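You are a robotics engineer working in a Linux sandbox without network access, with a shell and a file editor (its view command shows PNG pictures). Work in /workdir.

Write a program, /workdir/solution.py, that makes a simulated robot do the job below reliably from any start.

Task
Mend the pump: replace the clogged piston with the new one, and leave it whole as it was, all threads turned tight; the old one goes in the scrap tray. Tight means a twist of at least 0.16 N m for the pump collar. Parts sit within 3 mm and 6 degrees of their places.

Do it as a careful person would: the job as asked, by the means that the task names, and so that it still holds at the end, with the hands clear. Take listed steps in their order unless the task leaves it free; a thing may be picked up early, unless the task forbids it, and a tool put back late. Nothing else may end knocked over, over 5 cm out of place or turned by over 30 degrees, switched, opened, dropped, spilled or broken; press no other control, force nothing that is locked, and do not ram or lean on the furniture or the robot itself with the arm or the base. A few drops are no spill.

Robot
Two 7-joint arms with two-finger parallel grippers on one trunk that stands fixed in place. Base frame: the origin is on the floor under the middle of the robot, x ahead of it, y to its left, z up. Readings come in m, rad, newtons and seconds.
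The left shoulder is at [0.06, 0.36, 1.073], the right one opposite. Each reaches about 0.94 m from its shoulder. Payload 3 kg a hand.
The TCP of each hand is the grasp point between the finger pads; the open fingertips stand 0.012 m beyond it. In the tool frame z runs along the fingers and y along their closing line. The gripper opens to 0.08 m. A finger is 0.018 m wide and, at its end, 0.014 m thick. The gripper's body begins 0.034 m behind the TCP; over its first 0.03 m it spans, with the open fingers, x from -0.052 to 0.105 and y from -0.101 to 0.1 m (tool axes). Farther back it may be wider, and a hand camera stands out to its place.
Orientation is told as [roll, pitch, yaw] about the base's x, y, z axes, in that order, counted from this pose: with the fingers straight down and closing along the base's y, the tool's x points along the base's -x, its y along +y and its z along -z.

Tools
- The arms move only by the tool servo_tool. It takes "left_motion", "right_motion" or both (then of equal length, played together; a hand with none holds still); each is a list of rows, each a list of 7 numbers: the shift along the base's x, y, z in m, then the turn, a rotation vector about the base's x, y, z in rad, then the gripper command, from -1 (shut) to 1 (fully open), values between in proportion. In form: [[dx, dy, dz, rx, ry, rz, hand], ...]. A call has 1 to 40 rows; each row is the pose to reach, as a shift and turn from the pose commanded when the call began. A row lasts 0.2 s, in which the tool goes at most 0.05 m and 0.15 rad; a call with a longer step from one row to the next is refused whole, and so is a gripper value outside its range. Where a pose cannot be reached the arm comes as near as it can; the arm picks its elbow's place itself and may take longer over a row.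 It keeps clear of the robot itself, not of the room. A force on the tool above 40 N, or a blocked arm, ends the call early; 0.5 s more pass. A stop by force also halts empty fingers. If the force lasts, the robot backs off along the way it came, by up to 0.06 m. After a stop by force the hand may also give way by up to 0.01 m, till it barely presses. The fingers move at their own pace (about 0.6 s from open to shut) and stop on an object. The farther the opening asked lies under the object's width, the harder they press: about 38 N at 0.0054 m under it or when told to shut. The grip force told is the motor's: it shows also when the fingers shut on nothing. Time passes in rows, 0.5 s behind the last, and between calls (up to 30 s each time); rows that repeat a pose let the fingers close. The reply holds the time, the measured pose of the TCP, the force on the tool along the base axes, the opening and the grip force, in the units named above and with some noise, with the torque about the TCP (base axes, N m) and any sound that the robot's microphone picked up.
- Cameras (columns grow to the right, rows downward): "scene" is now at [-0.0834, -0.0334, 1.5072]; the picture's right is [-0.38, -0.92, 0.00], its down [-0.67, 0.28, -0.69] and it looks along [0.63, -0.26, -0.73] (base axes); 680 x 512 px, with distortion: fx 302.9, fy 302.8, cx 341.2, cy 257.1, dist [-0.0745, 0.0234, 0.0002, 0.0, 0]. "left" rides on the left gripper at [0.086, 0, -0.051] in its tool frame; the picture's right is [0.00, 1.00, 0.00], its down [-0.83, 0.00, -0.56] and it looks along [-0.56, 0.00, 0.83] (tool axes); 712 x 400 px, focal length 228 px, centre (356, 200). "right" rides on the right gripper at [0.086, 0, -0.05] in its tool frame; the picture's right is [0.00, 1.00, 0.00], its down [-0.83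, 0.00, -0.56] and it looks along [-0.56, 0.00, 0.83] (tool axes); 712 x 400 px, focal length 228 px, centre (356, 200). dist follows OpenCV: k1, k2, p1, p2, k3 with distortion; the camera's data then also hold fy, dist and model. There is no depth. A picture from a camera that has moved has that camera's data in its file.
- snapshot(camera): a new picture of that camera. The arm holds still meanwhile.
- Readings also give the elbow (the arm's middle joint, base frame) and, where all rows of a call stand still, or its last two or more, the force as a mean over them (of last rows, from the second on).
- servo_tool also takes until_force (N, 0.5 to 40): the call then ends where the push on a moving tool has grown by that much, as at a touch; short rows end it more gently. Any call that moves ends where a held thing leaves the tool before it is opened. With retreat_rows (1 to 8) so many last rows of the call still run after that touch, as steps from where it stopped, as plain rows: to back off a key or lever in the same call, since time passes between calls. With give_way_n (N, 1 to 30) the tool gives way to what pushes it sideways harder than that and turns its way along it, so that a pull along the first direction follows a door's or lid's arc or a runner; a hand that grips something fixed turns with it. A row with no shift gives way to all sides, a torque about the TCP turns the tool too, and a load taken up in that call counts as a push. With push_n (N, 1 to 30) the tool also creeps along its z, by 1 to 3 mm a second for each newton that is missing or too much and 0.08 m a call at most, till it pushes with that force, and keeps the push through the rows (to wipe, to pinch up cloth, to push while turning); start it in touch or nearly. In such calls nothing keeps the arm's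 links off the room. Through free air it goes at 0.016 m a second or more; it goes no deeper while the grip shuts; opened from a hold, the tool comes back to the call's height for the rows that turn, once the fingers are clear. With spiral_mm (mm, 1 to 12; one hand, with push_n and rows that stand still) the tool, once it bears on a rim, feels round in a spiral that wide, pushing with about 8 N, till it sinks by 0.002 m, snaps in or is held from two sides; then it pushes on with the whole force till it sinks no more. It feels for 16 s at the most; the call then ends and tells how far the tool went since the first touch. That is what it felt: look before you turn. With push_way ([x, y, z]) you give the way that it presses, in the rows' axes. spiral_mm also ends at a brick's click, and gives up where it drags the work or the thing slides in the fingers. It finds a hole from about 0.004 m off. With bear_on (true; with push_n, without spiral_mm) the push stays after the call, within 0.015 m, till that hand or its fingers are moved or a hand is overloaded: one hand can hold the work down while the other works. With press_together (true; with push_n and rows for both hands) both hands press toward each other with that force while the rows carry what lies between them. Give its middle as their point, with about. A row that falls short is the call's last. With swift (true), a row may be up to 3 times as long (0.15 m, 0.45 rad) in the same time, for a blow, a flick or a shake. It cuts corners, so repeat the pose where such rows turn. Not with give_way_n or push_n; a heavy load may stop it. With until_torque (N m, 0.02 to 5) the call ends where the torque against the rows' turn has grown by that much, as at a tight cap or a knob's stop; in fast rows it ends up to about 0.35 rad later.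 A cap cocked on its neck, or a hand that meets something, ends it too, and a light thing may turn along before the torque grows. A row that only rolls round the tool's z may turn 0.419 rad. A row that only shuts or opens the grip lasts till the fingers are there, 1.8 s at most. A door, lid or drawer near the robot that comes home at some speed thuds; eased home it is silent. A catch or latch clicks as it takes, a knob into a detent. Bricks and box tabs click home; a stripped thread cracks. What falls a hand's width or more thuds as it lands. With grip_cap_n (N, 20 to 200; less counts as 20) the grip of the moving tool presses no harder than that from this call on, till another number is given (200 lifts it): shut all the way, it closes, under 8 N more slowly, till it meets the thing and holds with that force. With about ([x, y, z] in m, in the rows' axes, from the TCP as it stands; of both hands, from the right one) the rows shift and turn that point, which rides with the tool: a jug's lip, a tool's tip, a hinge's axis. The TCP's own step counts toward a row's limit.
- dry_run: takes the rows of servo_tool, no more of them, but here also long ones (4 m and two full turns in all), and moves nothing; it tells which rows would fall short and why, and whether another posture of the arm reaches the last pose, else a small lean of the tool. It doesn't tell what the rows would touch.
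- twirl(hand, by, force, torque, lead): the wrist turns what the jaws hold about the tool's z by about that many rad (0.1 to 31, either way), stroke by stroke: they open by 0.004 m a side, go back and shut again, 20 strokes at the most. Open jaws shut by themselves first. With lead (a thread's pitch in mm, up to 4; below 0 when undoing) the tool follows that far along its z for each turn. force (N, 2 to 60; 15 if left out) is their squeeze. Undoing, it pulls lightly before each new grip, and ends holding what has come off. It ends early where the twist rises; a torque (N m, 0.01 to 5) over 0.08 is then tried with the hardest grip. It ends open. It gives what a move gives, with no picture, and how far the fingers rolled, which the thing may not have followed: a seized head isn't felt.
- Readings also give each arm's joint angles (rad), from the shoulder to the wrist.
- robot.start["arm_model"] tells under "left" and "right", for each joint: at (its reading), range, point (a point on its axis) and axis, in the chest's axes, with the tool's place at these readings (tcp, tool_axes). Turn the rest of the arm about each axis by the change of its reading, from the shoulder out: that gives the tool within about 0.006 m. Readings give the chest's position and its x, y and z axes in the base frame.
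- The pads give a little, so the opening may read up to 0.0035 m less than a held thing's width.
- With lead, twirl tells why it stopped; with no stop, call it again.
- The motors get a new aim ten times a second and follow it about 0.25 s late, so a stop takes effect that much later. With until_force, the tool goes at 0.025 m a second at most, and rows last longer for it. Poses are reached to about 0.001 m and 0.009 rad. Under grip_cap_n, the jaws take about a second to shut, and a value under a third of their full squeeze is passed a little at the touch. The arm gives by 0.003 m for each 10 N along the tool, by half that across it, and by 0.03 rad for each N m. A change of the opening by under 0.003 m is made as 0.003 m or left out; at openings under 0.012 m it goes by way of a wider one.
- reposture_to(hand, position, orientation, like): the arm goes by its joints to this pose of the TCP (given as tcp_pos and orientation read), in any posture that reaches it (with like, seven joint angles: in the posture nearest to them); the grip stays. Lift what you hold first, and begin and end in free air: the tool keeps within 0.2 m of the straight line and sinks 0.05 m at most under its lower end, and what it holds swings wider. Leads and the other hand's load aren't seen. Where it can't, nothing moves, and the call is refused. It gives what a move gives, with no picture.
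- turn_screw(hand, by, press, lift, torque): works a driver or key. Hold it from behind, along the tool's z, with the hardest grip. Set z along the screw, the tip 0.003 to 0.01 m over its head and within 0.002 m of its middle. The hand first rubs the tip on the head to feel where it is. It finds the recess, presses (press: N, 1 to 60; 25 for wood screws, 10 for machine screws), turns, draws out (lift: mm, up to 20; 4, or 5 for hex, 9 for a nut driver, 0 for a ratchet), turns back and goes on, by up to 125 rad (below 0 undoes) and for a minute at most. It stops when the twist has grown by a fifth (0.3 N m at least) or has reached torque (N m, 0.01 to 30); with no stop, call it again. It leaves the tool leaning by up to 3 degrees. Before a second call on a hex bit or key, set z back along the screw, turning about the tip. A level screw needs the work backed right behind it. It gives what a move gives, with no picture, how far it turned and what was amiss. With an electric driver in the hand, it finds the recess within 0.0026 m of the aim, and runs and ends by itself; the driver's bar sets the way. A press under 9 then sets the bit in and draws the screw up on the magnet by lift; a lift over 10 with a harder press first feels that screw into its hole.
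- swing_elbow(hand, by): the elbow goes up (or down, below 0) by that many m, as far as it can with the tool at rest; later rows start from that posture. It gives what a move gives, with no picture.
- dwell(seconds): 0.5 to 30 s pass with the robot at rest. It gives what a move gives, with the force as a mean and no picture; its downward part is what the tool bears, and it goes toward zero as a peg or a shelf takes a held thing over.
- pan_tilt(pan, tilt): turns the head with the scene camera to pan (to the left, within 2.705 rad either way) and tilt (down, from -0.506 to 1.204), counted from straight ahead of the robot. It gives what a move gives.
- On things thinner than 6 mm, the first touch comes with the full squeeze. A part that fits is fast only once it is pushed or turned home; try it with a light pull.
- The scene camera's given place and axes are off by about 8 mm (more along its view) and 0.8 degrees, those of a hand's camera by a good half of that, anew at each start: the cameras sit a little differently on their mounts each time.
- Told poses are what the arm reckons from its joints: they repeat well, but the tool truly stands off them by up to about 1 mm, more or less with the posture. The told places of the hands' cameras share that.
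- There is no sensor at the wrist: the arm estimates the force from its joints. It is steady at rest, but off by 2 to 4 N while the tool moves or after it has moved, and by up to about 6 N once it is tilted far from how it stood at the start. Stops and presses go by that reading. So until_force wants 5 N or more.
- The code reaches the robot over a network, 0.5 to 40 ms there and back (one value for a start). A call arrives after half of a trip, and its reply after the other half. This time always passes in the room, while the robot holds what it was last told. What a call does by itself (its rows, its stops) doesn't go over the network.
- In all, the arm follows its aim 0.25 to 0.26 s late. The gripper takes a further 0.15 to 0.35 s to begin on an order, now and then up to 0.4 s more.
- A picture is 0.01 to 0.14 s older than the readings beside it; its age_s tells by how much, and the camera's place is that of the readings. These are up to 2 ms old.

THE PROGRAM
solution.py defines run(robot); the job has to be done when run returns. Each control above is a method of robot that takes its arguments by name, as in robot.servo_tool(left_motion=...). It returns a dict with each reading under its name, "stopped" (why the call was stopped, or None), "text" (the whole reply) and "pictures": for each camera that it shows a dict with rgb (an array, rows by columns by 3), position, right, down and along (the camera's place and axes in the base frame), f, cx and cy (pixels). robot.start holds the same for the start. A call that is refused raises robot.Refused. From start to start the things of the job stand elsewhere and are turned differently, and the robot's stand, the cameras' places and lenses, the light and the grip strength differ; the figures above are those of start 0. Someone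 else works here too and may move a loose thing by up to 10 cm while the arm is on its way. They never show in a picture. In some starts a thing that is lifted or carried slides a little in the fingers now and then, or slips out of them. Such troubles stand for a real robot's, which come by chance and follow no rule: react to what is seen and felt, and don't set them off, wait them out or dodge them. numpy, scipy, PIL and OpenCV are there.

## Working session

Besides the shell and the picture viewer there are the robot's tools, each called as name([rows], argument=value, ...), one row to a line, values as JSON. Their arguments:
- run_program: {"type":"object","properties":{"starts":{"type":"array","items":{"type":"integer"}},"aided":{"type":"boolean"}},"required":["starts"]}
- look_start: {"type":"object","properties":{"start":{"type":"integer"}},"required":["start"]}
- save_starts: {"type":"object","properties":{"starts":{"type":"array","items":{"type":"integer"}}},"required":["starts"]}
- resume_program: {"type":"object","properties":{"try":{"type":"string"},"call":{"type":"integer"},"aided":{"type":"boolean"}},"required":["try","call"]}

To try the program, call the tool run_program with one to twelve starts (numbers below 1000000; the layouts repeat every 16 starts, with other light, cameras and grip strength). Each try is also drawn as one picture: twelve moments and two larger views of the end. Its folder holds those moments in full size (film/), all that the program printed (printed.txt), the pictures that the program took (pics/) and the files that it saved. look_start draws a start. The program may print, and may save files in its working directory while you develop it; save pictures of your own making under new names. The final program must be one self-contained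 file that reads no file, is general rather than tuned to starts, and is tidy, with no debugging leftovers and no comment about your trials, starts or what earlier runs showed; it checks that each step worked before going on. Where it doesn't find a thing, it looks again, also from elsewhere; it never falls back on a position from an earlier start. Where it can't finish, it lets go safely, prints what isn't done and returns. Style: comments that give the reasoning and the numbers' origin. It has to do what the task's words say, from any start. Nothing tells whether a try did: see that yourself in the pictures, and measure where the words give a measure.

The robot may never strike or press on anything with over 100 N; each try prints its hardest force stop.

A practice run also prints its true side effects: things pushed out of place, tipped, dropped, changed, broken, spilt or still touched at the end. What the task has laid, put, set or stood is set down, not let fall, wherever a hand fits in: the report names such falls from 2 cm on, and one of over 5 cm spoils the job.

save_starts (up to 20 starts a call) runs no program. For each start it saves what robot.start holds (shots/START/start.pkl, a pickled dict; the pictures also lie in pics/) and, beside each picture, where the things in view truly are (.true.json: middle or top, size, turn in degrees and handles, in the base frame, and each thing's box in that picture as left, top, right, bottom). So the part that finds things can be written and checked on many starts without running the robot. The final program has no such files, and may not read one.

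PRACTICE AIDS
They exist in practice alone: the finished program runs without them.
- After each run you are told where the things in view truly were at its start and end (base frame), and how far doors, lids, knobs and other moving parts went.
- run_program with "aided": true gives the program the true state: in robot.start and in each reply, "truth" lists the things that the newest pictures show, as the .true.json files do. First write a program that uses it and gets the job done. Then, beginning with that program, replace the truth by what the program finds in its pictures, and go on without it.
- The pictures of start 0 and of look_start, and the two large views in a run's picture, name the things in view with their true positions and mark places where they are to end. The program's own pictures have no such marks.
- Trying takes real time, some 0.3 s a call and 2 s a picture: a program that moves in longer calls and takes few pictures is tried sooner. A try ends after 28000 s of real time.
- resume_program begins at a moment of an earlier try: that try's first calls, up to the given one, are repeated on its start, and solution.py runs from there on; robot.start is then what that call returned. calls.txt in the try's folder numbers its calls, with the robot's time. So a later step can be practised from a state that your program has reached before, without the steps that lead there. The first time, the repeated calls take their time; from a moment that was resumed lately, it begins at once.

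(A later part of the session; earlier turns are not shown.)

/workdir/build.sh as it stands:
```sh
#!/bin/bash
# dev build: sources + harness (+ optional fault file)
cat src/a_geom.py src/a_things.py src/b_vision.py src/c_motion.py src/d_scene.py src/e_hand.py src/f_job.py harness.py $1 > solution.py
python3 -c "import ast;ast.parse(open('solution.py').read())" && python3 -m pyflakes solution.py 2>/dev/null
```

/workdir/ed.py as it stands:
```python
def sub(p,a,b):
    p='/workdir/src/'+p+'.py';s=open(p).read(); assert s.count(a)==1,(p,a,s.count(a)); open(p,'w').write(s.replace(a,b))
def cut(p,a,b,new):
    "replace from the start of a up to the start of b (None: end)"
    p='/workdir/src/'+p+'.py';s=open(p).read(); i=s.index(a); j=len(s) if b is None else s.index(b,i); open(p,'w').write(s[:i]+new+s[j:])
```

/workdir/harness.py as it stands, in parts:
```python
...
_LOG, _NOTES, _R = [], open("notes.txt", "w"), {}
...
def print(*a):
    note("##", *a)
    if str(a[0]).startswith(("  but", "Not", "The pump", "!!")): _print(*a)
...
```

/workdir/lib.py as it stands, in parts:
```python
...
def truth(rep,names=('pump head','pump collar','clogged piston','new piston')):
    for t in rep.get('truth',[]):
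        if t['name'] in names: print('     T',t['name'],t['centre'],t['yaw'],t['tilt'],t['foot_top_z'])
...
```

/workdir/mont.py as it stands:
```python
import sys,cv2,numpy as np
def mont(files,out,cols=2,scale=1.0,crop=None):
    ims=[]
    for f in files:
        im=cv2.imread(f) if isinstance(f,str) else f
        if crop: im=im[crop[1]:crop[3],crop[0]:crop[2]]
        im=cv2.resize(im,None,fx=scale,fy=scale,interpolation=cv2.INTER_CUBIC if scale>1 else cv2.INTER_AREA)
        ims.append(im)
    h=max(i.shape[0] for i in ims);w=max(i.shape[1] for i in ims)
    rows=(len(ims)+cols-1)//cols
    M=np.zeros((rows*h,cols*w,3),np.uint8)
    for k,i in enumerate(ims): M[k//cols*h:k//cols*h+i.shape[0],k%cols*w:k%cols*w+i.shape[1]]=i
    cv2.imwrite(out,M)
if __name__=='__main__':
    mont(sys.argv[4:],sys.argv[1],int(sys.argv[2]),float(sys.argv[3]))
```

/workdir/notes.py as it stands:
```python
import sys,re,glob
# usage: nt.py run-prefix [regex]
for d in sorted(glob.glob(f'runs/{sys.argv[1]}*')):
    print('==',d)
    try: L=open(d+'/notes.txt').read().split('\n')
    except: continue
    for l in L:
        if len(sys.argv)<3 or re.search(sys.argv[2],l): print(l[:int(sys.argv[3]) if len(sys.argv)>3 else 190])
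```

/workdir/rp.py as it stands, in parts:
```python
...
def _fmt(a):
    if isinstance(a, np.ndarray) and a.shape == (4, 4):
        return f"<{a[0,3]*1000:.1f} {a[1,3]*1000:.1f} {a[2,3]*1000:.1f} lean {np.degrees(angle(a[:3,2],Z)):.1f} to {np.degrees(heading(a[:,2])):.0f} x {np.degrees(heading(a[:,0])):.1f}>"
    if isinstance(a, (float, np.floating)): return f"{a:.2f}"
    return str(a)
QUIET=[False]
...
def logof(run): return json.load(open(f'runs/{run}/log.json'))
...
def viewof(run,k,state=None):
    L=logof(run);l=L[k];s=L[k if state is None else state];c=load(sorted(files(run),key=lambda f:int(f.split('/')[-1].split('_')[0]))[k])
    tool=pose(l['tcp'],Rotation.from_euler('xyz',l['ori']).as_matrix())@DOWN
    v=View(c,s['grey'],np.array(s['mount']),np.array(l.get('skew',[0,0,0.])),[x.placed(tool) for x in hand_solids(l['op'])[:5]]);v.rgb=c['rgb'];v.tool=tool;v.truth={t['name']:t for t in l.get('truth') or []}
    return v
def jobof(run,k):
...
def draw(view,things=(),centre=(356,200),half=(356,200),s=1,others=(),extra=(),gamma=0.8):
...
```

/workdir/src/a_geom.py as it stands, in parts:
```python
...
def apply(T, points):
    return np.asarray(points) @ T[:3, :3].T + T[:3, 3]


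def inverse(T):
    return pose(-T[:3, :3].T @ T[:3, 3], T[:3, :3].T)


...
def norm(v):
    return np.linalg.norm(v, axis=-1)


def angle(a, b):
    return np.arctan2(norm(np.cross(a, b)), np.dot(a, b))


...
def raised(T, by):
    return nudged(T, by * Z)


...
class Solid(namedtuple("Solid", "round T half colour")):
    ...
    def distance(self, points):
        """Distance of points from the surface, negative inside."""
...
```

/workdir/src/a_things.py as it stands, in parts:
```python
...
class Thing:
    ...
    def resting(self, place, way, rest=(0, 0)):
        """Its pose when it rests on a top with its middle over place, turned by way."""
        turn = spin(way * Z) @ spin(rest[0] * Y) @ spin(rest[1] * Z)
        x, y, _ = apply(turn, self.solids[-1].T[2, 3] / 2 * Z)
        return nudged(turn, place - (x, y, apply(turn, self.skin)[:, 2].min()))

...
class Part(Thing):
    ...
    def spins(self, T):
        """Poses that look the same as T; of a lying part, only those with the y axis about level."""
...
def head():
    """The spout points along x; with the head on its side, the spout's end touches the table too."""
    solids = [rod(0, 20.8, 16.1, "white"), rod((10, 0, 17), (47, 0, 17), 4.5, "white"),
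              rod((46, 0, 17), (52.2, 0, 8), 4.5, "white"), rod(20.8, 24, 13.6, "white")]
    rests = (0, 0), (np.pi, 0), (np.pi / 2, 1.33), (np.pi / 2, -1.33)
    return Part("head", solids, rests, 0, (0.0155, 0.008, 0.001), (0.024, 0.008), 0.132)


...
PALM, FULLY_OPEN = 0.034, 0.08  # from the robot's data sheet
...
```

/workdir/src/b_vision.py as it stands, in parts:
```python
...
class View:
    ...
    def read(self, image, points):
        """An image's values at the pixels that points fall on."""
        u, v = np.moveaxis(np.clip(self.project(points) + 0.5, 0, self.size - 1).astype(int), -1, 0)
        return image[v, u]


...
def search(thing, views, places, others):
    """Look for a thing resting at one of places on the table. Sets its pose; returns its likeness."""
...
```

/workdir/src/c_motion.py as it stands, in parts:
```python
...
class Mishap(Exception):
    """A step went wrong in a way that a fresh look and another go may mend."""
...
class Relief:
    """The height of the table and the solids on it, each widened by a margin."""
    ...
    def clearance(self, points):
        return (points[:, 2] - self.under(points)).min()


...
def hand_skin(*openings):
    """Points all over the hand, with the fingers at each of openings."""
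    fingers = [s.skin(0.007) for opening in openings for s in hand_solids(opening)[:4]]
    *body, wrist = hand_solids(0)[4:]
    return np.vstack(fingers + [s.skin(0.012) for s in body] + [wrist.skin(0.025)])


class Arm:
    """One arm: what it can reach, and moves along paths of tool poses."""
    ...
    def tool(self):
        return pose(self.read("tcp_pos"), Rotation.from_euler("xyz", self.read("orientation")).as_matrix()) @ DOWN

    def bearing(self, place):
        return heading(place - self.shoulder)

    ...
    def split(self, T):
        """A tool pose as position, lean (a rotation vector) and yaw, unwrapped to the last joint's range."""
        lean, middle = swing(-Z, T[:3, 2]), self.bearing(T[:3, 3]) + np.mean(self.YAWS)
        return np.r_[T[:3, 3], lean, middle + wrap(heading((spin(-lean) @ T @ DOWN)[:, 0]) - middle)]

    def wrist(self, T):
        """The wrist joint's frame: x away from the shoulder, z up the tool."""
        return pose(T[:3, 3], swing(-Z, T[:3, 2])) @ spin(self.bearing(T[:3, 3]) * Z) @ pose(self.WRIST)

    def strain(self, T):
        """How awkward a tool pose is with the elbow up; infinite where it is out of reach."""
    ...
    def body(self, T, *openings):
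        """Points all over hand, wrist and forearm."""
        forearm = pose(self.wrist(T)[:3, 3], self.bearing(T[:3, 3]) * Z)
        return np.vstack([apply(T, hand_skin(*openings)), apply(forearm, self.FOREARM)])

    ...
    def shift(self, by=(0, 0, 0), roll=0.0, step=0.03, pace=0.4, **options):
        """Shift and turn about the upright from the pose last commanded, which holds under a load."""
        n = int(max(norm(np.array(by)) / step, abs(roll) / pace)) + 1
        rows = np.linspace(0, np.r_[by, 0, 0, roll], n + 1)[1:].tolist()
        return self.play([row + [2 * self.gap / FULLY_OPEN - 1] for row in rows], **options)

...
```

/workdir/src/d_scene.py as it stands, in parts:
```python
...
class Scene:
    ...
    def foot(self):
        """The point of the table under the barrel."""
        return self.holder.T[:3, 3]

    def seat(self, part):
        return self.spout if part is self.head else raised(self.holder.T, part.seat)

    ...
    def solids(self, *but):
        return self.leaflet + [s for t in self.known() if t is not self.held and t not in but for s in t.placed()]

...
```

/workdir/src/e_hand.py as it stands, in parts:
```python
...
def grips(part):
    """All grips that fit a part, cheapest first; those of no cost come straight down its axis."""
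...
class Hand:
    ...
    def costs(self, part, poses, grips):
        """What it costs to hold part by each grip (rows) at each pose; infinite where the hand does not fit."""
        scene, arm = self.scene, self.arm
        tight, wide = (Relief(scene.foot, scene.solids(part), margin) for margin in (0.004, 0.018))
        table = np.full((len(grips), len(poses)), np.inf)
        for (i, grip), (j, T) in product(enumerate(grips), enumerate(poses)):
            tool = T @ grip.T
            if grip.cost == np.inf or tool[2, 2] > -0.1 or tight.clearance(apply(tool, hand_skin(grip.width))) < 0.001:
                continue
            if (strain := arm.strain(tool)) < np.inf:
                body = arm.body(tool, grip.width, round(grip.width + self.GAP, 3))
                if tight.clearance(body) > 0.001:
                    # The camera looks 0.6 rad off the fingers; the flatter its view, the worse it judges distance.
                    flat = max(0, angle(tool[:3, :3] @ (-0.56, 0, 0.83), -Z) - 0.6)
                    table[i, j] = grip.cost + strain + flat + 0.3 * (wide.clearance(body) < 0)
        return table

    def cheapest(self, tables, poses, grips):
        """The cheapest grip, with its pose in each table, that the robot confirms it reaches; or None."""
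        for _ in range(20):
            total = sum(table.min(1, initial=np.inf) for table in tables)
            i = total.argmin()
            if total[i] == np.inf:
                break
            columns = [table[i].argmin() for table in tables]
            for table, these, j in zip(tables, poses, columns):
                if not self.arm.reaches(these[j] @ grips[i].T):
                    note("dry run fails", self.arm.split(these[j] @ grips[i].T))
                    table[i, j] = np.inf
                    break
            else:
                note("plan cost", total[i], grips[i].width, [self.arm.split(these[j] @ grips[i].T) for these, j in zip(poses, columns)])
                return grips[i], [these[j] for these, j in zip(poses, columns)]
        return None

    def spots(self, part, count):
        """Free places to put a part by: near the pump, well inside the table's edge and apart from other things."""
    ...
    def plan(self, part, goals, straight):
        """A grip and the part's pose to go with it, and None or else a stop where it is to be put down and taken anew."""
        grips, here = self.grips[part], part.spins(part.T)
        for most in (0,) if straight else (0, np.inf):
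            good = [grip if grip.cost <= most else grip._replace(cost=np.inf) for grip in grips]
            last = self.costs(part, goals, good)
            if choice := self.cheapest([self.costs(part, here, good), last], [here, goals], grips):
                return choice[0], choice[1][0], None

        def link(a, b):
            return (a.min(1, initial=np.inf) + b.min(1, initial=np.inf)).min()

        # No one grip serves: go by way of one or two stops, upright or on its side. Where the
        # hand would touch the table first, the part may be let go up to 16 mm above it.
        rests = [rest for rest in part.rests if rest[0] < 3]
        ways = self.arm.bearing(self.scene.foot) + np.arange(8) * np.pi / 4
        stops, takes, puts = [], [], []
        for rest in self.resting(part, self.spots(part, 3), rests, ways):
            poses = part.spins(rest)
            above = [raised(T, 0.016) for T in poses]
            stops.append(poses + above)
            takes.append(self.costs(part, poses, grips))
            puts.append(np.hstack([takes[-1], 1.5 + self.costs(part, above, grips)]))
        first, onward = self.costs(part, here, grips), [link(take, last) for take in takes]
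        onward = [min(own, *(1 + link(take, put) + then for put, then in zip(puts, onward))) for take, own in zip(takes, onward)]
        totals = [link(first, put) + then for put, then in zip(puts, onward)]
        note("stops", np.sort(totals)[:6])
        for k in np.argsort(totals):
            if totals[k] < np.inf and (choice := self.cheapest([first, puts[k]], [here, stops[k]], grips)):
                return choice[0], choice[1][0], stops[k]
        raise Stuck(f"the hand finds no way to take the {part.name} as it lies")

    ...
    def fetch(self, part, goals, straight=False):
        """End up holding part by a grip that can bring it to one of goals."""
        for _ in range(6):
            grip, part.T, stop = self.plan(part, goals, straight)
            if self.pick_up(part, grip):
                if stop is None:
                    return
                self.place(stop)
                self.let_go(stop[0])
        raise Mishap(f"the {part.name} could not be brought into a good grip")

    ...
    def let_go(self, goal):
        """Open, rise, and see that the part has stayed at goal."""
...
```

```bash
cd /workdir; cat > x_drop.py <<'E'

# ---- fault injection: the fingers open at random moments while a part is carried ----
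_play = Arm.play
_F = dict(held=None, left=None, n=0, rng=None)
P_DROP, MOST = 0.4, 3
def _p(self, rows, **options):
    scene = _R["job"].scene
    if _F["rng"] is None: _F["rng"] = np.random.default_rng(int(np.asarray(self.robot.start["pictures"]["right"]["rgb"]).sum()))
    if scene.held is not _F["held"]:
        _F["held"] = scene.held
        _F["left"] = _F["rng"].uniform(0.02, 0.33) if scene.held and _F["n"] < MOST and _F["rng"].random() < P_DROP else None
    if scene.held and _F["left"] is not None and not options:
        gone = np.cumsum(norm(np.diff(np.vstack([np.zeros(3), np.array(rows)[:, :3]]), axis=0)))
        if gone[-1] > _F["left"]:
            i = int(np.searchsorted(gone, _F["left"]))
            g = min(1, 2 * (float(self.read("opening")) + 0.008) / FULLY_OPEN - 1)
            rows = [r[:6] + [g if k >= i else r[6]] for k, r in enumerate((rows + rows[-1:] * 3)[:i + 4])]
            _play(self, rows)
            _F["left"] = None; _F["n"] += 1
            print("!! dropped", scene.held.name, np.round(1000 * apply(inverse(scene.holder.T), self.tool[:3, 3])))
            self.shift(); self.shift()
            raise Mishap("injected")
        _F["left"] -= gone[-1]
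    return _play(self, rows, **options)
Arm.play = _p
E
cat > t20.py <<'E'
exec(open('rp.py').read())
j=jobof('023_start38',-1);s=j.scene;h=j.hand
t=time.time();r=h.plan(s.new,s.new.spins(s.seat(s.new)),False);print(time.time()-t,r[2] and _fmt(r[2][0]))
j=jobof('019_start23',24);s=j.scene;h=j.hand
print({p.name:len(g) for p,g in h.grips.items()})
for part in (s.collar,s.head):
    T0=part.T
    for rest in part.rests[1:3]:
        part.T=part.resting(np.r_[T0[:2,3],s.foot[2]],0.5,rest);t=time.time()
        print(part.name,rest)
        try: r=h.plan(part,part.spins(raised(s.seat(part),.009)),True);print('  ok',r[2] and _fmt(r[2][0]),time.time()-t)
        except Stuck as e: print('  ',e)
    part.T=T0
E
timeout 550 python3 t20.py
```

```text
stops [inf inf inf inf inf inf]Traceback (most recent call last):
  File "/workdir/t20.py", line 3, in <module>
    t=time.time();r=h.plan(s.new,s.new.spins(s.seat(s.new)),False);print(time.time()-t,r[2] and _fmt(r[2][0]))
                    ~~~~~~^^^^^^^^^^^^^^^^^^^^^^^^^^^^^^^^^^^^^^^^
  File "<string>", line 137, in plan
Stuck: the hand finds no way to take the new piston as it lies
```

```bash
cd /workdir; cat > t26.py <<'E'
exec(open('rp.py').read())
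j=jobof('023_start38',-1);s=j.scene;h=j.hand;p=s.new;arm=j.arm
print(_fmt(p.T),'leaflet',_fmt(s.leaflet[0].T),s.leaflet[0].half,'dist',s.leaflet[0].distance(apply(p.T,p.skin)).min())
tight=Relief(s.foot,s.solids(p),.004)
for name,G in (('faces',[g for g in h.grips[p] if g.width==.015]),('across',[g for g in h.grips[p] if g.width!=.015])):
    R=[]
    for g in G:
        for T in p.spins(p.T):
            t=T@g.T
            if t[2,2]<-.1:
                R.append((1000*tight.clearance(arm.body(t,g.width,round(g.width+.02,3))),1000*(norm(arm.wrist(t)[:3,3]-arm.shoulder)),arm.strain(t),*arm.split(t)[3:]))
    R=np.array(R);print(name,len(G),'clear',(R[:,0]>1).sum(),'reach',np.isfinite(R[:,2]).sum())
    c=R[R[:,0]>1];print(c[np.argsort(c[:,1])][:5]);c=R[np.isfinite(R[:,2])];print(c[np.argsort(-c[:,0])][:3])
E
python3 t26.py
```

```text
<900.5 -239.5 755.8 lean 98.7 to -41 x 139.3> leaflet <950.4 -38.5 824.9 lean 60.2 to -137 x -47.1> [0.22 0.18 0.1 ] dist -0.0027845496736675357
faces 34 clear 13 reach 15
[[ 14.44 732.59    inf   0.43  -0.18   0.     0.82]
 [  8.8  732.59    inf   0.43  -0.18   0.     3.96]
 [ 15.15 739.24    inf   0.38  -0.14   0.     0.82]
 [ 15.16 740.41    inf   0.37  -0.14   0.     0.82]
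 [ 14.84 747.79    inf   0.33  -0.09   0.     0.83]]
[[-23.62 713.63   0.93   0.59  -0.35   0.     0.8 ]
 [-24.37 713.06   0.93   0.6   -0.35   0.     0.8 ]
 [-29.08 710.13   0.99   0.64  -0.4    0.     0.79]]
across 658 clear 0 reach 90
[]
[[-84.39 712.29   0.62  -0.14  -0.38   0.     2.37]
 [-84.39 712.29   0.62  -0.14  -0.38   0.    -0.77]
 [-89.98 704.76   0.68  -0.25  -0.49   0.    -0.79]]
```

```bash
cd /workdir; sed -i '2,3d' t20.py; timeout 550 python3 t20.py
```

```text
{'new piston': 692, 'clogged piston': 692, 'collar': 649, 'head': 1366}
collar (3.141592653589793, 0)
stops [8.19 9.06 9.18 9.28 9.28  inf]
plan cost 3.61 0.05 [array([ 0.67, -0.34,  0.76,  0.94,  0.23, -0.  , -1.33]), array([ 0.68, -0.34,  0.77,  0.14, -0.59,  0.  ,  0.23])]
  ok <681.9 -336.6 766.2 lean 90.0 to 13 x 129.8> 45.89762878417969
collar (1.5707963267948966, 0)
stops [4.14 4.48 4.62 4.66 4.67 4.74]
plan cost 0.69 0.05 [array([ 0.68, -0.32,  0.77,  0.11,  0.14, -0.  ,  0.51]), array([ 0.69, -0.34,  0.77,  0.11, -0.14,  0.  , -1.33])]
  ok <688.8 -325.5 766.2 lean 90.0 to -77 x 39.8> 47.74118947982788
head (3.141592653589793, 0)
stops [inf inf inf inf inf inf]
   the hand finds no way to take the head as it lies
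head (1.5707963267948966, 1.33)
stops [5.3  5.32 5.91 7.43 7.43 7.46]
plan cost 5.28 0.03 [array([ 0.58, -0.33,  0.76, -0.29,  0.52,  0.  ,  3.64]), array([ 0.58, -0.33,  0.76,  0.87,  0.44, -0.  , -1.1 ])]
  ok <575.8 -320.0 739.6 lean 0.0 to 0 x -166.8> 15.801220893859863
```

```bash
cd /workdir; cat > /tmp/e.py <<'E'
from ed import *
cut('e_hand','        table = np.full((len(grips), len(poses)), np.inf)','    def cheapest(','''        table = np.full((len(grips), len(poses)), np.inf)
        tools = np.reshape(poses, (1, -1, 4, 4)) @ np.array([grip.T for grip in grips])[:, None]
        # Most are ruled out at a glance: the fingers would point up, or the hand's body be in the table.
        lowest = (tools[..., 2, :3] @ hand_skin()[::7].T).min(-1) + tools[..., 2, 3]
        for i, j in np.argwhere((tools[..., 2, 2] < -0.1) & (lowest > scene.foot[2])):
            grip, tool = grips[i], tools[i, j]
            if grip.cost < np.inf and tight.clearance(apply(tool, hand_skin(grip.width))) > 0.001:
                if (strain := arm.strain(tool)) < np.inf:
                    body = arm.body(tool, grip.width, round(grip.width + self.GAP, 3))
                    if tight.clearance(body) > 0.001:
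                        # The camera looks 0.6 rad off the fingers; the flatter its view, the worse it judges distance.
                        flat = max(0, angle(tool[:3, :3] @ (-0.56, 0, 0.83), -Z) - 0.6)
                        table[i, j] = grip.cost + strain + flat + 0.3 * (wide.clearance(body) < 0)
        return table

''')
cut('e_hand','        # No one grip serves','        first, onward =','''        # No one grip serves: go by way of one or two stops, upright or on its side. The table hardly lets the
        # hand turn a part by a right angle, so it may also be set on its edge, to tip the last 0.35 rad by itself.
        rests = {(lean * lying, roll) for lean, roll in part.rests if 0 < lean < 3 for lying in (0, 1)}
        ways = self.arm.bearing(self.scene.foot) + np.arange(12) * np.pi / 6
        stops, takes, puts = [], [], []
        for place, (lean, roll), way in product(self.spots(part, 3), rests, ways):
            poses = self.resting(part, [place], [(lean, roll)], [way])
            if poses:
                tipped = [part.resting(place, way, (lean + tip, roll)) for tip in (-0.35, 0.35)]
                stops.append(poses + tipped)
                takes.append(self.costs(part, part.spins(poses[0]), grips))
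                puts.append(np.hstack([takes[-1], 1.5 + self.costs(part, tipped, grips)]))
''')
E
python3 /tmp/e.py; sed -n '/def spins/,/^$/p' src/a_things.py
```

```text
    def spins(self, T):
        """Poses that look the same as T; of a lying part, only those with the y axis about level."""
        if not self.round:
            return [T]
        if abs(T[2, 2]) > 0.9:
            return [T @ spin(a * Z) for a in np.arange(24) * np.pi / 12]
        return [T @ spin((heading(T[2]) + a + b) * Z) for a in (0, np.pi) for b in (0, -0.08, 0.08, -0.16, 0.16)]
```

```bash
cd /workdir; cat > /tmp/e.py <<'E'
from ed import *
cut('e_hand','        ways = self.arm.bearing(self.scene.foot) + np.arange(12)','        first, onward =','''        ways = self.arm.bearing(self.scene.foot) + np.arange(16) * np.pi / 8
        stops, takes, puts = [], [], []
        for place, (lean, roll), way in product(self.spots(part, 3), rests, ways):
            if self.resting(part, [place], [(lean, roll)], [way]):
                rolls = (roll, roll + np.pi)[:1 + part.round]
                stops.append([part.resting(place, way, (lean + tip, r)) for tip in (0, -0.35, 0.35) for r in rolls])
                table = self.costs(part, stops[-1], grips)
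                takes.append(table[:, :len(rolls)])
                puts.append(np.hstack([takes[-1], 1.5 + table[:, len(rolls):]]))
''')
sub('e_hand','return choice[0], choice[1][0], stops[k]','return choice[0], choice[1][0], (choice[1][1], stops[k][0])')
sub('e_hand','''and None or else a stop where it is to be put down and taken anew."""''','''and None or else a stop where it is to be put down and taken anew.

        A stop is two poses: as the part is let go, and as it then rests.
        """''')
sub('e_hand','''                self.place(stop)
                self.let_go(stop[0])''','''                self.place(part.spins(stop[0]))
                self.let_go(stop[1])''')
E
python3 /tmp/e.py; cat > t20.py <<'E'
exec(open('rp.py').read())
import sys
from multiprocessing import Pool
def one(a):
    run,name,ri,way=a;QUIET[0]=True
    N=open(f'runs/{run}/notes.txt').read();import re
    k=int(re.search(r'p(\d+) *## put the new piston in',N)[1])
    j=jobof(run,k);s=j.scene;h=j.hand;part=getattr(s,name);out=[]
    globals()['note']=lambda *a:out.append(a)
    part.T=part.resting(np.r_[part.T[:2,3],s.foot[2]],way,part.rests[ri]);t=time.time()
    goals=part.spins(raised(s.seat(part),.009*(name=='collar')))
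    try: r=h.plan(part,goals,name!='new');res=[round(float(o[1][0]),1) for o in out if o[0]=='stops'] or 'direct'
    except Stuck as e: res='NONE'
    return a,res,round(time.time()-t)
A=[(run,n,ri,w) for run in ('023_start32','023_start38','023_start44') for n,ri in (('head',1),('head',2),('collar',1),('collar',2),('new',1)) for w in ((0.5,) if (n,ri)==('collar',1) else (0.5,2.,3.6,5.2))]
import collections;D=collections.defaultdict(list)
for a,res,t in Pool(8).map(one,A,1): D[a[:3]].append(f'{res} {t}s')
for k,v in D.items(): print(k,v)
E
nproc; timeout 570 python3 t20.py
```

```text
2
```

```bash
cd /workdir; pkill -f t20.py; grep -n "rolls\|stop\[" src/e_hand.py; ./build.sh; cat t20.py | head -5; uptime
```

```text
131:                rolls = (roll, roll + np.pi)[:1 + part.round]
132:                stops.append([part.resting(place, way, (lean + tip, r)) for tip in (0, -0.35, 0.35) for r in rolls])
134:                takes.append(table[:, :len(rolls)])
135:                puts.append(np.hstack([takes[-1], 1.5 + table[:, len(rolls):]]))
176:                self.place(part.spins(stop[0]))
177:                self.let_go(stop[1])
exec(open('rp.py').read())
import sys
from multiprocessing import Pool
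def one(a):
    run,name,ri,way=a;QUIET[0]=True
 18:51:35 up  4:23,  0 users,  load average: 0.08, 0.56, 1.71
```

```bash
cd /workdir; python3 - <<'E'
s=open('t20.py').read()
s=s[:s.index('A=[')]+'''A=eval(sys.argv[1])
for a,res,t in Pool(2).imap(one,A,1): print(a,res,t,'s',flush=True)
'''
open('t20.py','w').write(s)
E
OMP_NUM_THREADS=1 OPENBLAS_NUM_THREADS=1 timeout 500 python3 t20.py "[('023_start32',n,ri,w) for n,ri,w in (('head',1,.5),('head',1,2.),('head',1,3.6),('head',1,5.2),('head',2,.5),('head',2,2.),('head',2,3.6),('head',2,5.2),('collar',1,0),('collar',2,2.),('new',1,.5),('new',1,2.))]"
```

```text
('023_start32', 'head', 1, 0.5) [9.6] 25 s
('023_start32', 'head', 1, 2.0) [9.7] 25 s
('023_start32', 'head', 1, 3.6) [9.6] 25 s
('023_start32', 'head', 1, 5.2) [10.6] 25 s
('023_start32', 'head', 2, 0.5) [4.4] 25 s
('023_start32', 'head', 2, 2.0) [6.8] 26 s
('023_start32', 'head', 2, 3.6) [6.9] 25 s
('023_start32', 'head', 2, 5.2) [4.4] 24 s
('023_start32', 'collar', 1, 0) [8.3] 27 s
('023_start32', 'collar', 2, 2.0) [3.6] 27 s
('023_start32', 'new', 1, 0.5) [4.6] 36 s
('023_start32', 'new', 1, 2.0) direct 1 s
```

```bash
cd /workdir; ./build.sh x_drop.py; wc -l solution.py
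```

```text
1600 solution.py
```

run_program(starts=[48,49,50,51,52,54], aided=true)

```text
start 48: the program ran to its end; ended at 519 s after 297 calls; force stops 0; side effects: wj head on the floor; picture: runs/024_start48/film.png
truly, at the start (base frame, m): new piston middle [0.851, -0.356, 0.782], turned -106.0 degrees; pump collar middle [0.75, -0.21, 0.834], turned 0.0 degrees; pump head middle [0.75, -0.23, 0.884], turned 0.0 degrees; clogged piston middle [0.75, -0.21, 0.84], turned 0.0 degrees; scrap top [0.49, -0.21, 0.744], turned 0.0 degrees; leaflet middle [0.671, -0.022, 0.873], turned 1.0 degrees; scrap tray middle [0.49, -0.21, 0.755], turned 0.0 degrees; splash guard middle [0.41, 0.343, 0.793], turned -180.0 degrees; leaflet middle [0.705, 0.201, 0.873], turned -180.0 degrees
truly, at the end (base frame, m): new piston middle [0.75, -0.211, 0.84], turned -91.0 degrees; pump collar middle [0.75, -0.21, 0.834], turned -152.0 degrees; clogged piston middle [0.489, -0.21, 0.786], turned 0.0 degrees; scrap top [0.49, -0.21, 0.744], turned 0.0 degrees; leaflet middle [0.671, -0.022, 0.873], turned 1.0 degrees; splash guard middle [0.41, 0.447, 0.793], turned -180.0 degrees; splash guard middle [0.41, 0.412, 0.793], turned -180.0 degrees; splash guard middle [0.41, 0.378, 0.793], turned -180.0 degrees; splash guard middle [0.41, 0.343, 0.793], turned -180.0 degrees
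!! dropped head [-41. -40. 143.]
  but: injected
Not finished, because the hand finds no way to take the head as it lies. Still to do: press the head on, and all after it.

start 49: the program ran to its end; ended at 618 s after 381 calls; force stops 0; side effects: none; picture: runs/024_start49/film.png
truly, at the start (base frame, m): new piston middle [0.671, -0.096, 0.782], turned 163.0 degrees; pump collar middle [0.75, -0.01, 0.834], turned 0.0 degrees; pump head middle [0.75, -0.03, 0.884], turned 0.0 degrees; clogged piston middle [0.75, -0.01, 0.84], turned 0.0 degrees; scrap top [0.49, -0.01, 0.744], turned 0.0 degrees; leaflet middle [0.729, 0.175, 0.873], turned 3.0 degrees; leaflet middle [0.705, 0.401, 0.873], turned -180.0 degrees; scrap tray middle [0.49, -0.01, 0.755], turned 0.0 degrees
truly, at the end (base frame, m): new piston middle [0.75, -0.009, 0.841], turned 168.0 degrees; pump collar middle [0.75, -0.01, 0.834], turned 54.0 degrees; pump head middle [0.75, -0.03, 0.884], turned 0.0 degrees; clogged piston middle [0.486, -0.009, 0.755], turned 11.0 degrees; scrap top [0.49, -0.01, 0.744], turned 0.0 degrees; leaflet middle [0.729, 0.175, 0.873], turned 3.0 degrees; splash guard middle [0.41, 0.543, 0.793], turned -180.0 degrees; splash guard middle [0.41, 0.578, 0.793], turned -180.0 degrees; scrap tray middle [0.49, -0.01, 0.755], turned 0.0 degrees; splash guard middle [0.41, 0.612, 0.793], turned -180.0 degrees; splash guard middle [0.41, 0.647, 0.793], turned -180.0 degrees
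!! dropped collar [-124.  -68.  130.]
  but: injected
!! dropped clogged piston [-77.  -0. 133.]
  but: injected
!! dropped clogged piston [-116.  -42.   70.]
  but: injected
The pump is mended and the clogged piston is in the scrap tray.

start 50: the program ran to its end; ended at 512 s after 294 calls; force stops 0; side effects: none; picture: runs/024_start50/film.png
truly, at the start (base frame, m): new piston middle [0.891, -0.462, 0.782], turned 105.0 degrees; pump collar middle [0.7, -0.29, 0.834], turned -45.0 degrees; pump head middle [0.686, -0.304, 0.884], turned -45.0 degrees; clogged piston middle [0.7, -0.29, 0.84], turned -45.0 degrees; scrap top [0.516, -0.106, 0.744], turned -45.0 degrees; scrap tray middle [0.516, -0.106, 0.755], turned -45.0 degrees; leaflet middle [0.791, -0.128, 0.873], turned -46.0 degrees
truly, at the end (base frame, m): new piston middle [0.699, -0.29, 0.84], turned -41.0 degrees; pump collar middle [0.7, -0.29, 0.834], turned 174.0 degrees; pump head middle [0.792, -0.505, 0.752], turned 159.0 degrees; clogged piston middle [0.518, -0.103, 0.786], turned -30.0 degrees; scrap top [0.516, -0.106, 0.744], turned -45.0 degrees
  but: the head is no longer where it was
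!! dropped head [ 84. -37. 121.]
  but: injected
Not finished, because the hand finds no way to take the head as it lies. Still to do: press the head on, and all after it.

start 51: the program ran to its end; ended at 714 s after 427 calls; force stops 0; side effects: none; picture: runs/024_start51/film.png
truly, at the start (base frame, m): new piston middle [0.855, -0.22, 0.782], turned -111.0 degrees; pump collar middle [0.7, -0.11, 0.834], turned 0.0 degrees; pump head middle [0.7, -0.13, 0.884], turned 0.0 degrees; clogged piston middle [0.7, -0.11, 0.84], turned 0.0 degrees; scrap top [0.44, -0.11, 0.744], turned 0.0 degrees; scrap tray middle [0.44, -0.11, 0.755], turned 0.0 degrees; leaflet middle [0.706, 0.085, 0.873], turned -1.0 degrees
truly, at the end (base frame, m): new piston middle [0.7, -0.109, 0.841], turned 58.0 degrees; pump collar middle [0.7, -0.11, 0.834], turned -165.0 degrees; pump head middle [0.7, -0.13, 0.884], turned -1.0 degrees; clogged piston middle [0.439, -0.11, 0.786], turned 0.0 degrees; scrap top [0.44, -0.11, 0.744], turned 0.0 degrees; leaflet middle [0.706, 0.085, 0.873], turned -1.0 degrees; splash guard middle [0.36, 0.512, 0.793], turned -180.0 degrees; splash guard middle [0.36, 0.478, 0.793], turned -180.0 degrees; splash guard middle [0.36, 0.547, 0.793], turned -180.0 degrees; splash guard middle [0.36, 0.443, 0.793], turned -180.0 degrees; scrap tray middle [0.44, -0.11, 0.755], turned 0.0 degrees
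!! dropped new piston [ 51. -37. 180.]
  but: injected
  but: stopped in row 9 (right hand): the held thing left the tool; the commanded pose is now the measured one
  but: stopped in row 5 (right hand): the held thing left the tool; the commanded pose is now the measured one
!! dropped new piston [ 92. -74. 121.]
  but: injected
  but: the head is no longer where it was
The pump is mended and the clogged piston is in the scrap tray.

start 52: the program ran to its end; ended at 565 s after 370 calls; force stops 0; side effects: none; picture: runs/024_start52/film.png
truly, at the start (base frame, m): new piston middle [0.827, 0.01, 0.782], turned -38.0 degrees; pump collar middle [0.7, -0.01, 0.834], turned 0.0 degrees; pump head middle [0.7, -0.03, 0.884], turned 0.0 degrees; clogged piston middle [0.7, -0.01, 0.84], turned 0.0 degrees; scrap top [0.44, -0.01, 0.744], turned 0.0 degrees; leaflet middle [0.679, 0.175, 0.873], turned 0.0 degrees; leaflet middle [0.655, 0.401, 0.873], turned -180.0 degrees; scrap tray middle [0.44, -0.01, 0.755], turned 0.0 degrees; splash guard middle [0.36, 0.543, 0.793], turned -180.0 degrees
truly, at the end (base frame, m): new piston middle [0.7, -0.01, 0.84], turned -140.0 degrees; pump collar middle [0.61, -0.152, 0.762], turned -114.0 degrees; pump head middle [0.567, -0.134, 0.752], turned -64.0 degrees; clogged piston middle [0.439, -0.009, 0.786], turned 15.0 degrees; scrap top [0.44, -0.01, 0.744], turned 0.0 degrees; splash guard middle [0.36, 0.543, 0.793], turned -180.0 degrees; splash guard middle [0.36, 0.578, 0.793], turned -180.0 degrees; splash guard middle [0.36, 0.612, 0.793], turned -180.0 degrees; splash guard middle [0.36, 0.647, 0.793], turned -180.0 degrees
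  but: the pump's head is not felt where it was seen
!! dropped collar [  12. -125.   46.]
  but: injected
!! dropped collar [  0.  -8. 186.]
  but: injected
Not finished, because the collar is not to be found. Still to do: find the parts, and all after it.

start 54: the program ran to its end; ended at 437 s after 276 calls; force stops 0; side effects: none; picture: runs/024_start54/film.png
truly, at the start (base frame, m): new piston middle [0.917, -0.451, 0.782], turned -111.0 degrees; pump collar middle [0.771, -0.219, 0.834], turned -45.0 degrees; pump head middle [0.757, -0.233, 0.884], turned -45.0 degrees; clogged piston middle [0.771, -0.219, 0.84], turned -45.0 degrees; scrap top [0.587, -0.035, 0.744], turned -45.0 degrees; scrap tray middle [0.587, -0.035, 0.755], turned -45.0 degrees
truly, at the end (base frame, m): new piston middle [0.771, -0.22, 0.841], turned 162.0 degrees; pump collar middle [0.771, -0.219, 0.834], turned -159.0 degrees; pump head middle [0.757, -0.233, 0.884], turned -46.0 degrees; clogged piston middle [0.59, -0.034, 0.786], turned -30.0 degrees; scrap top [0.587, -0.035, 0.744], turned -45.0 degrees; leaflet middle [0.898, -0.08, 0.873], turned -46.0 degrees; scrap tray middle [0.587, -0.035, 0.755], turned -45.0 degrees
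!! dropped collar [-101.  -97.   61.]
  but: injected
The pump is mended and the clogged piston is in the scrap tray.
```

```bash
cd /workdir; python3 notes.py 024_ 'felt axis' 130; python3 notes.py 024_start48 'head|!!|heard' 150 | sed -n 5,30p; python3 notes.py 024_start50 'head|!!|heard|stops' 150 | tail -16; python3 notes.py 024_start52 'palm|overview|pump|!!|heard|find collar|way up|but' 170
```

```text
== runs/024_start48
 243.0 p34 felt axis [ 0.29 -1.32 -0.55 -0.13  0.28 -1.23 -0.34 -0.08] [-0.16 -1.38  0.  ]
== runs/024_start49
 122.5 p13 felt axis [ 0.09 -0.18 -0.41 -0.21  0.15 -0.3  -0.22 -0.12] [-0.19 -0.4   0.  ]
== runs/024_start50
 124.1 p13 felt axis [ 0.01 -0.12 -0.09 -0.01  0.   -0.03 -0.   -0.  ] [-0.04 -0.08  0.  ]
== runs/024_start51
 123.0 p13 felt axis [-0.2   0.51 -0.54 -0.22 -0.07  0.18 -0.49 -0.19] [-0.65  0.14  0.  ]
== runs/024_start52
 176.4 p23 felt axis [-0.29  0.52 -1.25 -0.71 -0.28  0.49 -1.43 -0.79] [-1.62 -0.24  0.  ]
== runs/024_start54
 123.2 p13 felt axis [ 0.02 -0.08 -1.26 -0.27  0.01 -0.05 -1.33 -0.28] [-1.28 -0.34  0.  ]
  71.9 p10 check head 0.94 <749.8 -208.9 872.2 lean 0.6 to -15 x -89.7> moved [ 0.09 -0.32  0.47]
  76.2 p10 > heard: pop
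  78.1 p10 ## put the head by
  79.1 p10 > heard: thud, thud
  81.0 p10 ## !! dropped head [-41. -40. 143.]
  81.0 p10 > heard: thud
 105.5 p14 check head 0.03 <749.7 -211.1 863.9 lean 7.4 to -99 x -90.8> moved [-0.31 -2.36 -8.04]
 105.5 p14 find head 0.56 <286.5 -165.1 758.7 lean 87.1 to 23 x 112.1>
 126.5 p17 check head 0.24 <279.0 -164.0 758.2 lean 106.3 to 7 x 99.2> moved [-7.42  1.16 -0.51]
 126.5 p17 check head 0.03 <749.7 -211.1 863.9 lean 7.4 to -99 x -90.8> moved [-0.31 -2.36 -8.04]
 126.5 p17 find head 0.50 <811.4 -351.7 753.0 lean 92.5 to -104 x -13.6>
 146.6 p20 check head 0.35 <817.5 -355.8 749.4 lean 103.8 to -102 x -10.7> moved [ 6.14 -4.16 -3.6 ]
 146.6 p20 check head 0.03 <749.7 -211.1 863.9 lean 7.4 to -99 x -90.8> moved [-0.31 -2.36 -8.04]
 146.6 p20 find head 0.50 <285.8 -215.9 758.7 lean 86.3 to 21 x 109.5>
 170.8 p23 check head 0.26 <282.4 -215.4 761.6 lean 106.9 to 7 x 100.0> moved [-3.45  0.51  2.89]
 189.6 p27 check head 0.05 <749.6 -207.7 867.9 lean 4.1 to 110 x -85.9> moved [-0.46  1.06 -3.99]
 189.6 p27 find head 0.64 <774.1 -372.0 756.1 lean 89.4 to 98 x 8.5>
 208.7 p30 check head 0.42 <781.5 -375.3 745.6 lean 85.7 to 94 x 4.7> moved [  7.46  -3.33 -10.56]
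 208.7 p30 check head 0.05 <749.6 -207.7 867.9 lean 4.1 to 110 x -85.9> moved [-0.46  1.06 -3.99]
 208.7 p30 find head 0.60 <1206.2 -244.1 759.0 lean 88.1 to 179 x -91.4>
 208.7 p33 check head 0.68 <1201.0 -236.9 757.6 lean 89.2 to 178 x -92.2> moved [-5.12  7.21 -1.33]
 492.0 p50 ## press the head on
 492.0 p50 ## Not finished, because the hand finds no way to take the head as it lies. Still to do: press the head on, and all after it.
 410.1 p33 check head 0.08 <702.6 -289.4 865.0 lean 6.2 to 4 x -141.2> moved [ 2.2   0.69 -6.85]
 410.1 p33 find head 0.85 <774.2 -485.0 740.0 lean 0.0 to 63 x -173.0>
 410.1 p33 ## press the head on
 426.0 p34 check head 0.83 <774.3 -484.2 739.4 lean 0.0 to 51 x -172.2> moved [ 0.1   0.75 -0.52]
 433.5 p34 > heard: thud
 437.1 p34 ## !! dropped head [ 84. -37. 121.]
 460.3 p38 way up head 0.86 0.45 <798.3 -487.4 763.3 lean 180.0 to 45 x -110.9>
 460.3 p38 way up head 0.54 0.00 <799.3 -489.2 739.7 lean 0.0 to -29 x -117.7>
 460.3 p38 check head 0.10 <703.0 -289.6 862.6 lean 7.9 to 6 x -141.8> moved [ 2.63  0.44 -9.26]
 460.3 p38 find head 0.86 <798.3 -487.4 763.3 lean 180.0 to 45 x -110.9>
 479.9 p41 check head 0.90 <799.6 -486.3 763.5 lean 179.9 to -109 x -111.6> moved [1.33 1.1  0.15]
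 479.9 p41 way up head 0.90 0.60 <799.7 -486.3 763.5 lean 179.7 to -110 x -111.6>
 479.9 p41 way up head 0.66 0.00 <799.6 -486.3 741.8 lean 0.1 to 71 x -113.4>
 479.9 p41 ## press the head on
 479.9 p41 stops [inf inf inf inf inf inf]
 479.9 p41 ## Not finished, because the hand finds no way to take the head as it lies. Still to do: press the head on, and all after it.
== runs/024_start52
   0.0 p-1 ## find the pump
  19.5 p2  overview 0.66 <702.0 -14.0 740.0 lean 0.0 to 0 x 0.0>
  33.3 p6  pump 0.78 <702.1 -10.3 741.6 lean 0.0 to 0 x -0.2>
  57.0 p9  palm 220.27
  58.1 p9  ##   but: the pump's head is not felt where it was seen
  59.6 p9  ## find the pump
  69.7 p12 overview 0.64 <710.0 -6.0 740.0 lean 0.0 to 0 x -7.5>
  89.2 p16 pump 0.85 <701.8 -10.1 743.7 lean 0.0 to 0 x -0.3>
 113.0 p19 palm -1.72
 114.0 p19 pump 0.85 <701.7 -9.8 740.3 lean 0.0 to 0 x 0.0> head 0.90 <701.5 -9.9 872.5 lean 0.0 to 0 x -90.1> mount <1.6 0.7 4.2 lean 0.4 to 13 x -0.1>
 126.3 p20 > heard: pop
 234.7 p23 ## !! dropped collar [  12. -125.   46.]
 237.0 p23 ##   but: injected
 258.6 p27 way up collar 0.95 0.31 <704.6 -105.4 739.2 lean 0.0 to -46 x -85.0>
 258.6 p27 way up collar 0.89 -0.17 <704.3 -105.3 759.0 lean 180.0 to 158 x -85.0>
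 258.6 p27 find collar 0.95 <704.6 -105.4 739.2 lean 0.0 to -46 x -85.0>
 350.0 p36 > heard: thud
 353.7 p36 ## !! dropped collar [  0.  -8. 186.]
 355.8 p36 ##   but: injected
 376.4 p40 find collar 0.72 <613.1 -144.5 764.3 lean 108.2 to -107 x 70.6>
 394.1 p43 find collar 0.38 <211.3 -41.4 767.9 lean 91.9 to 101 x -78.2>
 412.5 p46 find collar 0.36 <213.9 -3.3 767.6 lean 93.2 to 113 x -69.9>
 442.8 p53 way up collar 0.73 0.06 <612.0 -153.0 740.5 lean 0.0 to -135 x -142.3>
 442.8 p53 way up collar 0.69 -0.01 <612.0 -152.9 760.5 lean 180.0 to 93 x -142.3>
 442.8 p53 find collar 0.73 <612.0 -153.0 740.5 lean 0.0 to -135 x -142.3>
 461.4 p56 way up collar 0.40 0.10 <1172.7 -65.5 739.8 lean 0.0 to 2 x 171.9>
 461.4 p56 way up collar 0.20 0.02 <1173.7 -63.7 760.0 lean 180.0 to 180 x 171.9>
 461.4 p56 find collar 0.40 <1172.7 -65.5 739.8 lean 0.0 to 2 x 171.9>
 461.4 p59 find collar 0.33 <202.6 -46.5 767.2 lean 86.7 to -81 x -80.3>
 508.9 p66 find collar 0.74 <620.9 -147.7 767.3 lean 100.4 to -146 x 31.1>
 525.9 p69 find collar 0.43 <206.8 -13.4 767.1 lean 87.7 to -61 x -57.5>
 544.7 p72 find collar 0.38 <219.5 144.4 767.4 lean 90.7 to 129 x -53.6>
```

```bash
cd /workdir; grep -v "plan cost" runs/024_start52/notes.txt | sed -n '3,9p' | cut -c1-250; python3 notes.py 024_start52 'p4[03] |p5[36] ' 150 | grep collar | head; cat > t24.py <<'E'
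exec(open('rp.py').read())
run='024_start52';L=logof(run);ims=[]
for k in (41,42,43):
    j=jobof(run,k);v=viewof(run,k);t=v.truth.get('pump collar');print(t)
    ims.append(draw(v,[],np.array([.61,-.152,.762]),70,2))
run='024_start48'
for k in (31,32,33):
    j=jobof(run,k);v=viewof(run,k)
    ims.append(draw(v,[j.scene.head],j.scene.head.T[:3,3],35,4))
cv2.imwrite('v/a.png',np.vstack([np.hstack(ims[:3]),np.hstack(ims[3:])]))
E
python3 t24.py
```

```text
  23.7 p2  > right hand out of reach, approached as far as the arm can: row 2 (row 2: joint 4 at its end (1 is at the shoulder); short by 0.017 m and 0.0 rad)
  24.7 p3  > right hand out of reach, approached as far as the arm can: row 1 (row 1: joint 4 at its end (1 is at the shoulder); short by 0.01 m and 0.087 rad)
  25.5 p3  > right hand out of reach, approached as far as the arm can: row 1 (row 1: joint 4 at its end (1 is at the shoulder); short by 0.013 m and 0.105 rad)
  31.0 p4  > right hand out of reach, approached as far as the arm can: row 1 (row 1: joint 4 at its end (1 is at the shoulder); short by 0.026 m and 0.0 rad)
  31.7 p5  > right hand out of reach, approached as far as the arm can: row 1 (row 1: joint 4 at its end (1 is at the shoulder); short by 0.006 m and 0.087 rad)
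  32.5 p5  > right hand out of reach, approached as far as the arm can: row 1 (row 1: joint 4 at its end (1 is at the shoulder); short by 0.01 m and 0.105 rad)
  33.3 p6  pump 0.78 <702.1 -10.3 741.6 lean 0.0 to 0 x -0.2>
 376.4 p40 check collar 0.08 <699.8 -9.9 822.3 lean 3.4 to 149 x 0.2> moved [-0.33  0.2  -9.04]
 376.4 p40 find collar 0.72 <613.1 -144.5 764.3 lean 108.2 to -107 x 70.6>
 394.1 p43 check collar 0.47 <613.8 -144.2 765.5 lean 107.6 to -109 x 68.1> moved [0.69 0.28 1.2 ]
 394.1 p43 check collar 0.08 <699.8 -9.9 822.3 lean 3.4 to 149 x 0.2> moved [-0.33  0.2  -9.04]
 394.1 p43 find collar 0.38 <211.3 -41.4 767.9 lean 91.9 to 101 x -78.2>
 442.8 p53 way up collar 0.73 0.06 <612.0 -153.0 740.5 lean 0.0 to -135 x -142.3>
 442.8 p53 way up collar 0.69 -0.01 <612.0 -152.9 760.5 lean 180.0 to 93 x -142.3>
 442.8 p53 check collar 0.27 <700.6 -13.9 816.5 lean 16.1 to -71 x -0.4> moved [  0.49  -3.8  -14.81]
 442.8 p53 find collar 0.73 <612.0 -153.0 740.5 lean 0.0 to -135 x -142.3>
 461.4 p56 check collar 0.42 <611.1 -151.4 743.7 lean 0.1 to -87 x -142.2> moved [-0.91  1.58  3.19]
{'name': 'pump collar', 'centre': [0.61, -0.152, 0.762], 'size': [0.054, 0.054, 0.02], 'yaw': -114.0, 'tilt': 148, 'foot_top_z': [0.735, 0.79]}
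{'name': 'pump collar', 'centre': [0.61, -0.152, 0.762], 'size': [0.054, 0.054, 0.02], 'yaw': -114.0, 'tilt': 148, 'foot_top_z': [0.735, 0.79]}
{'name': 'pump collar', 'centre': [0.61, -0.152, 0.762], 'size': [0.054, 0.054, 0.02], 'yaw': -114.0, 'tilt': 148, 'foot_top_z': [0.735, 0.79]}
```

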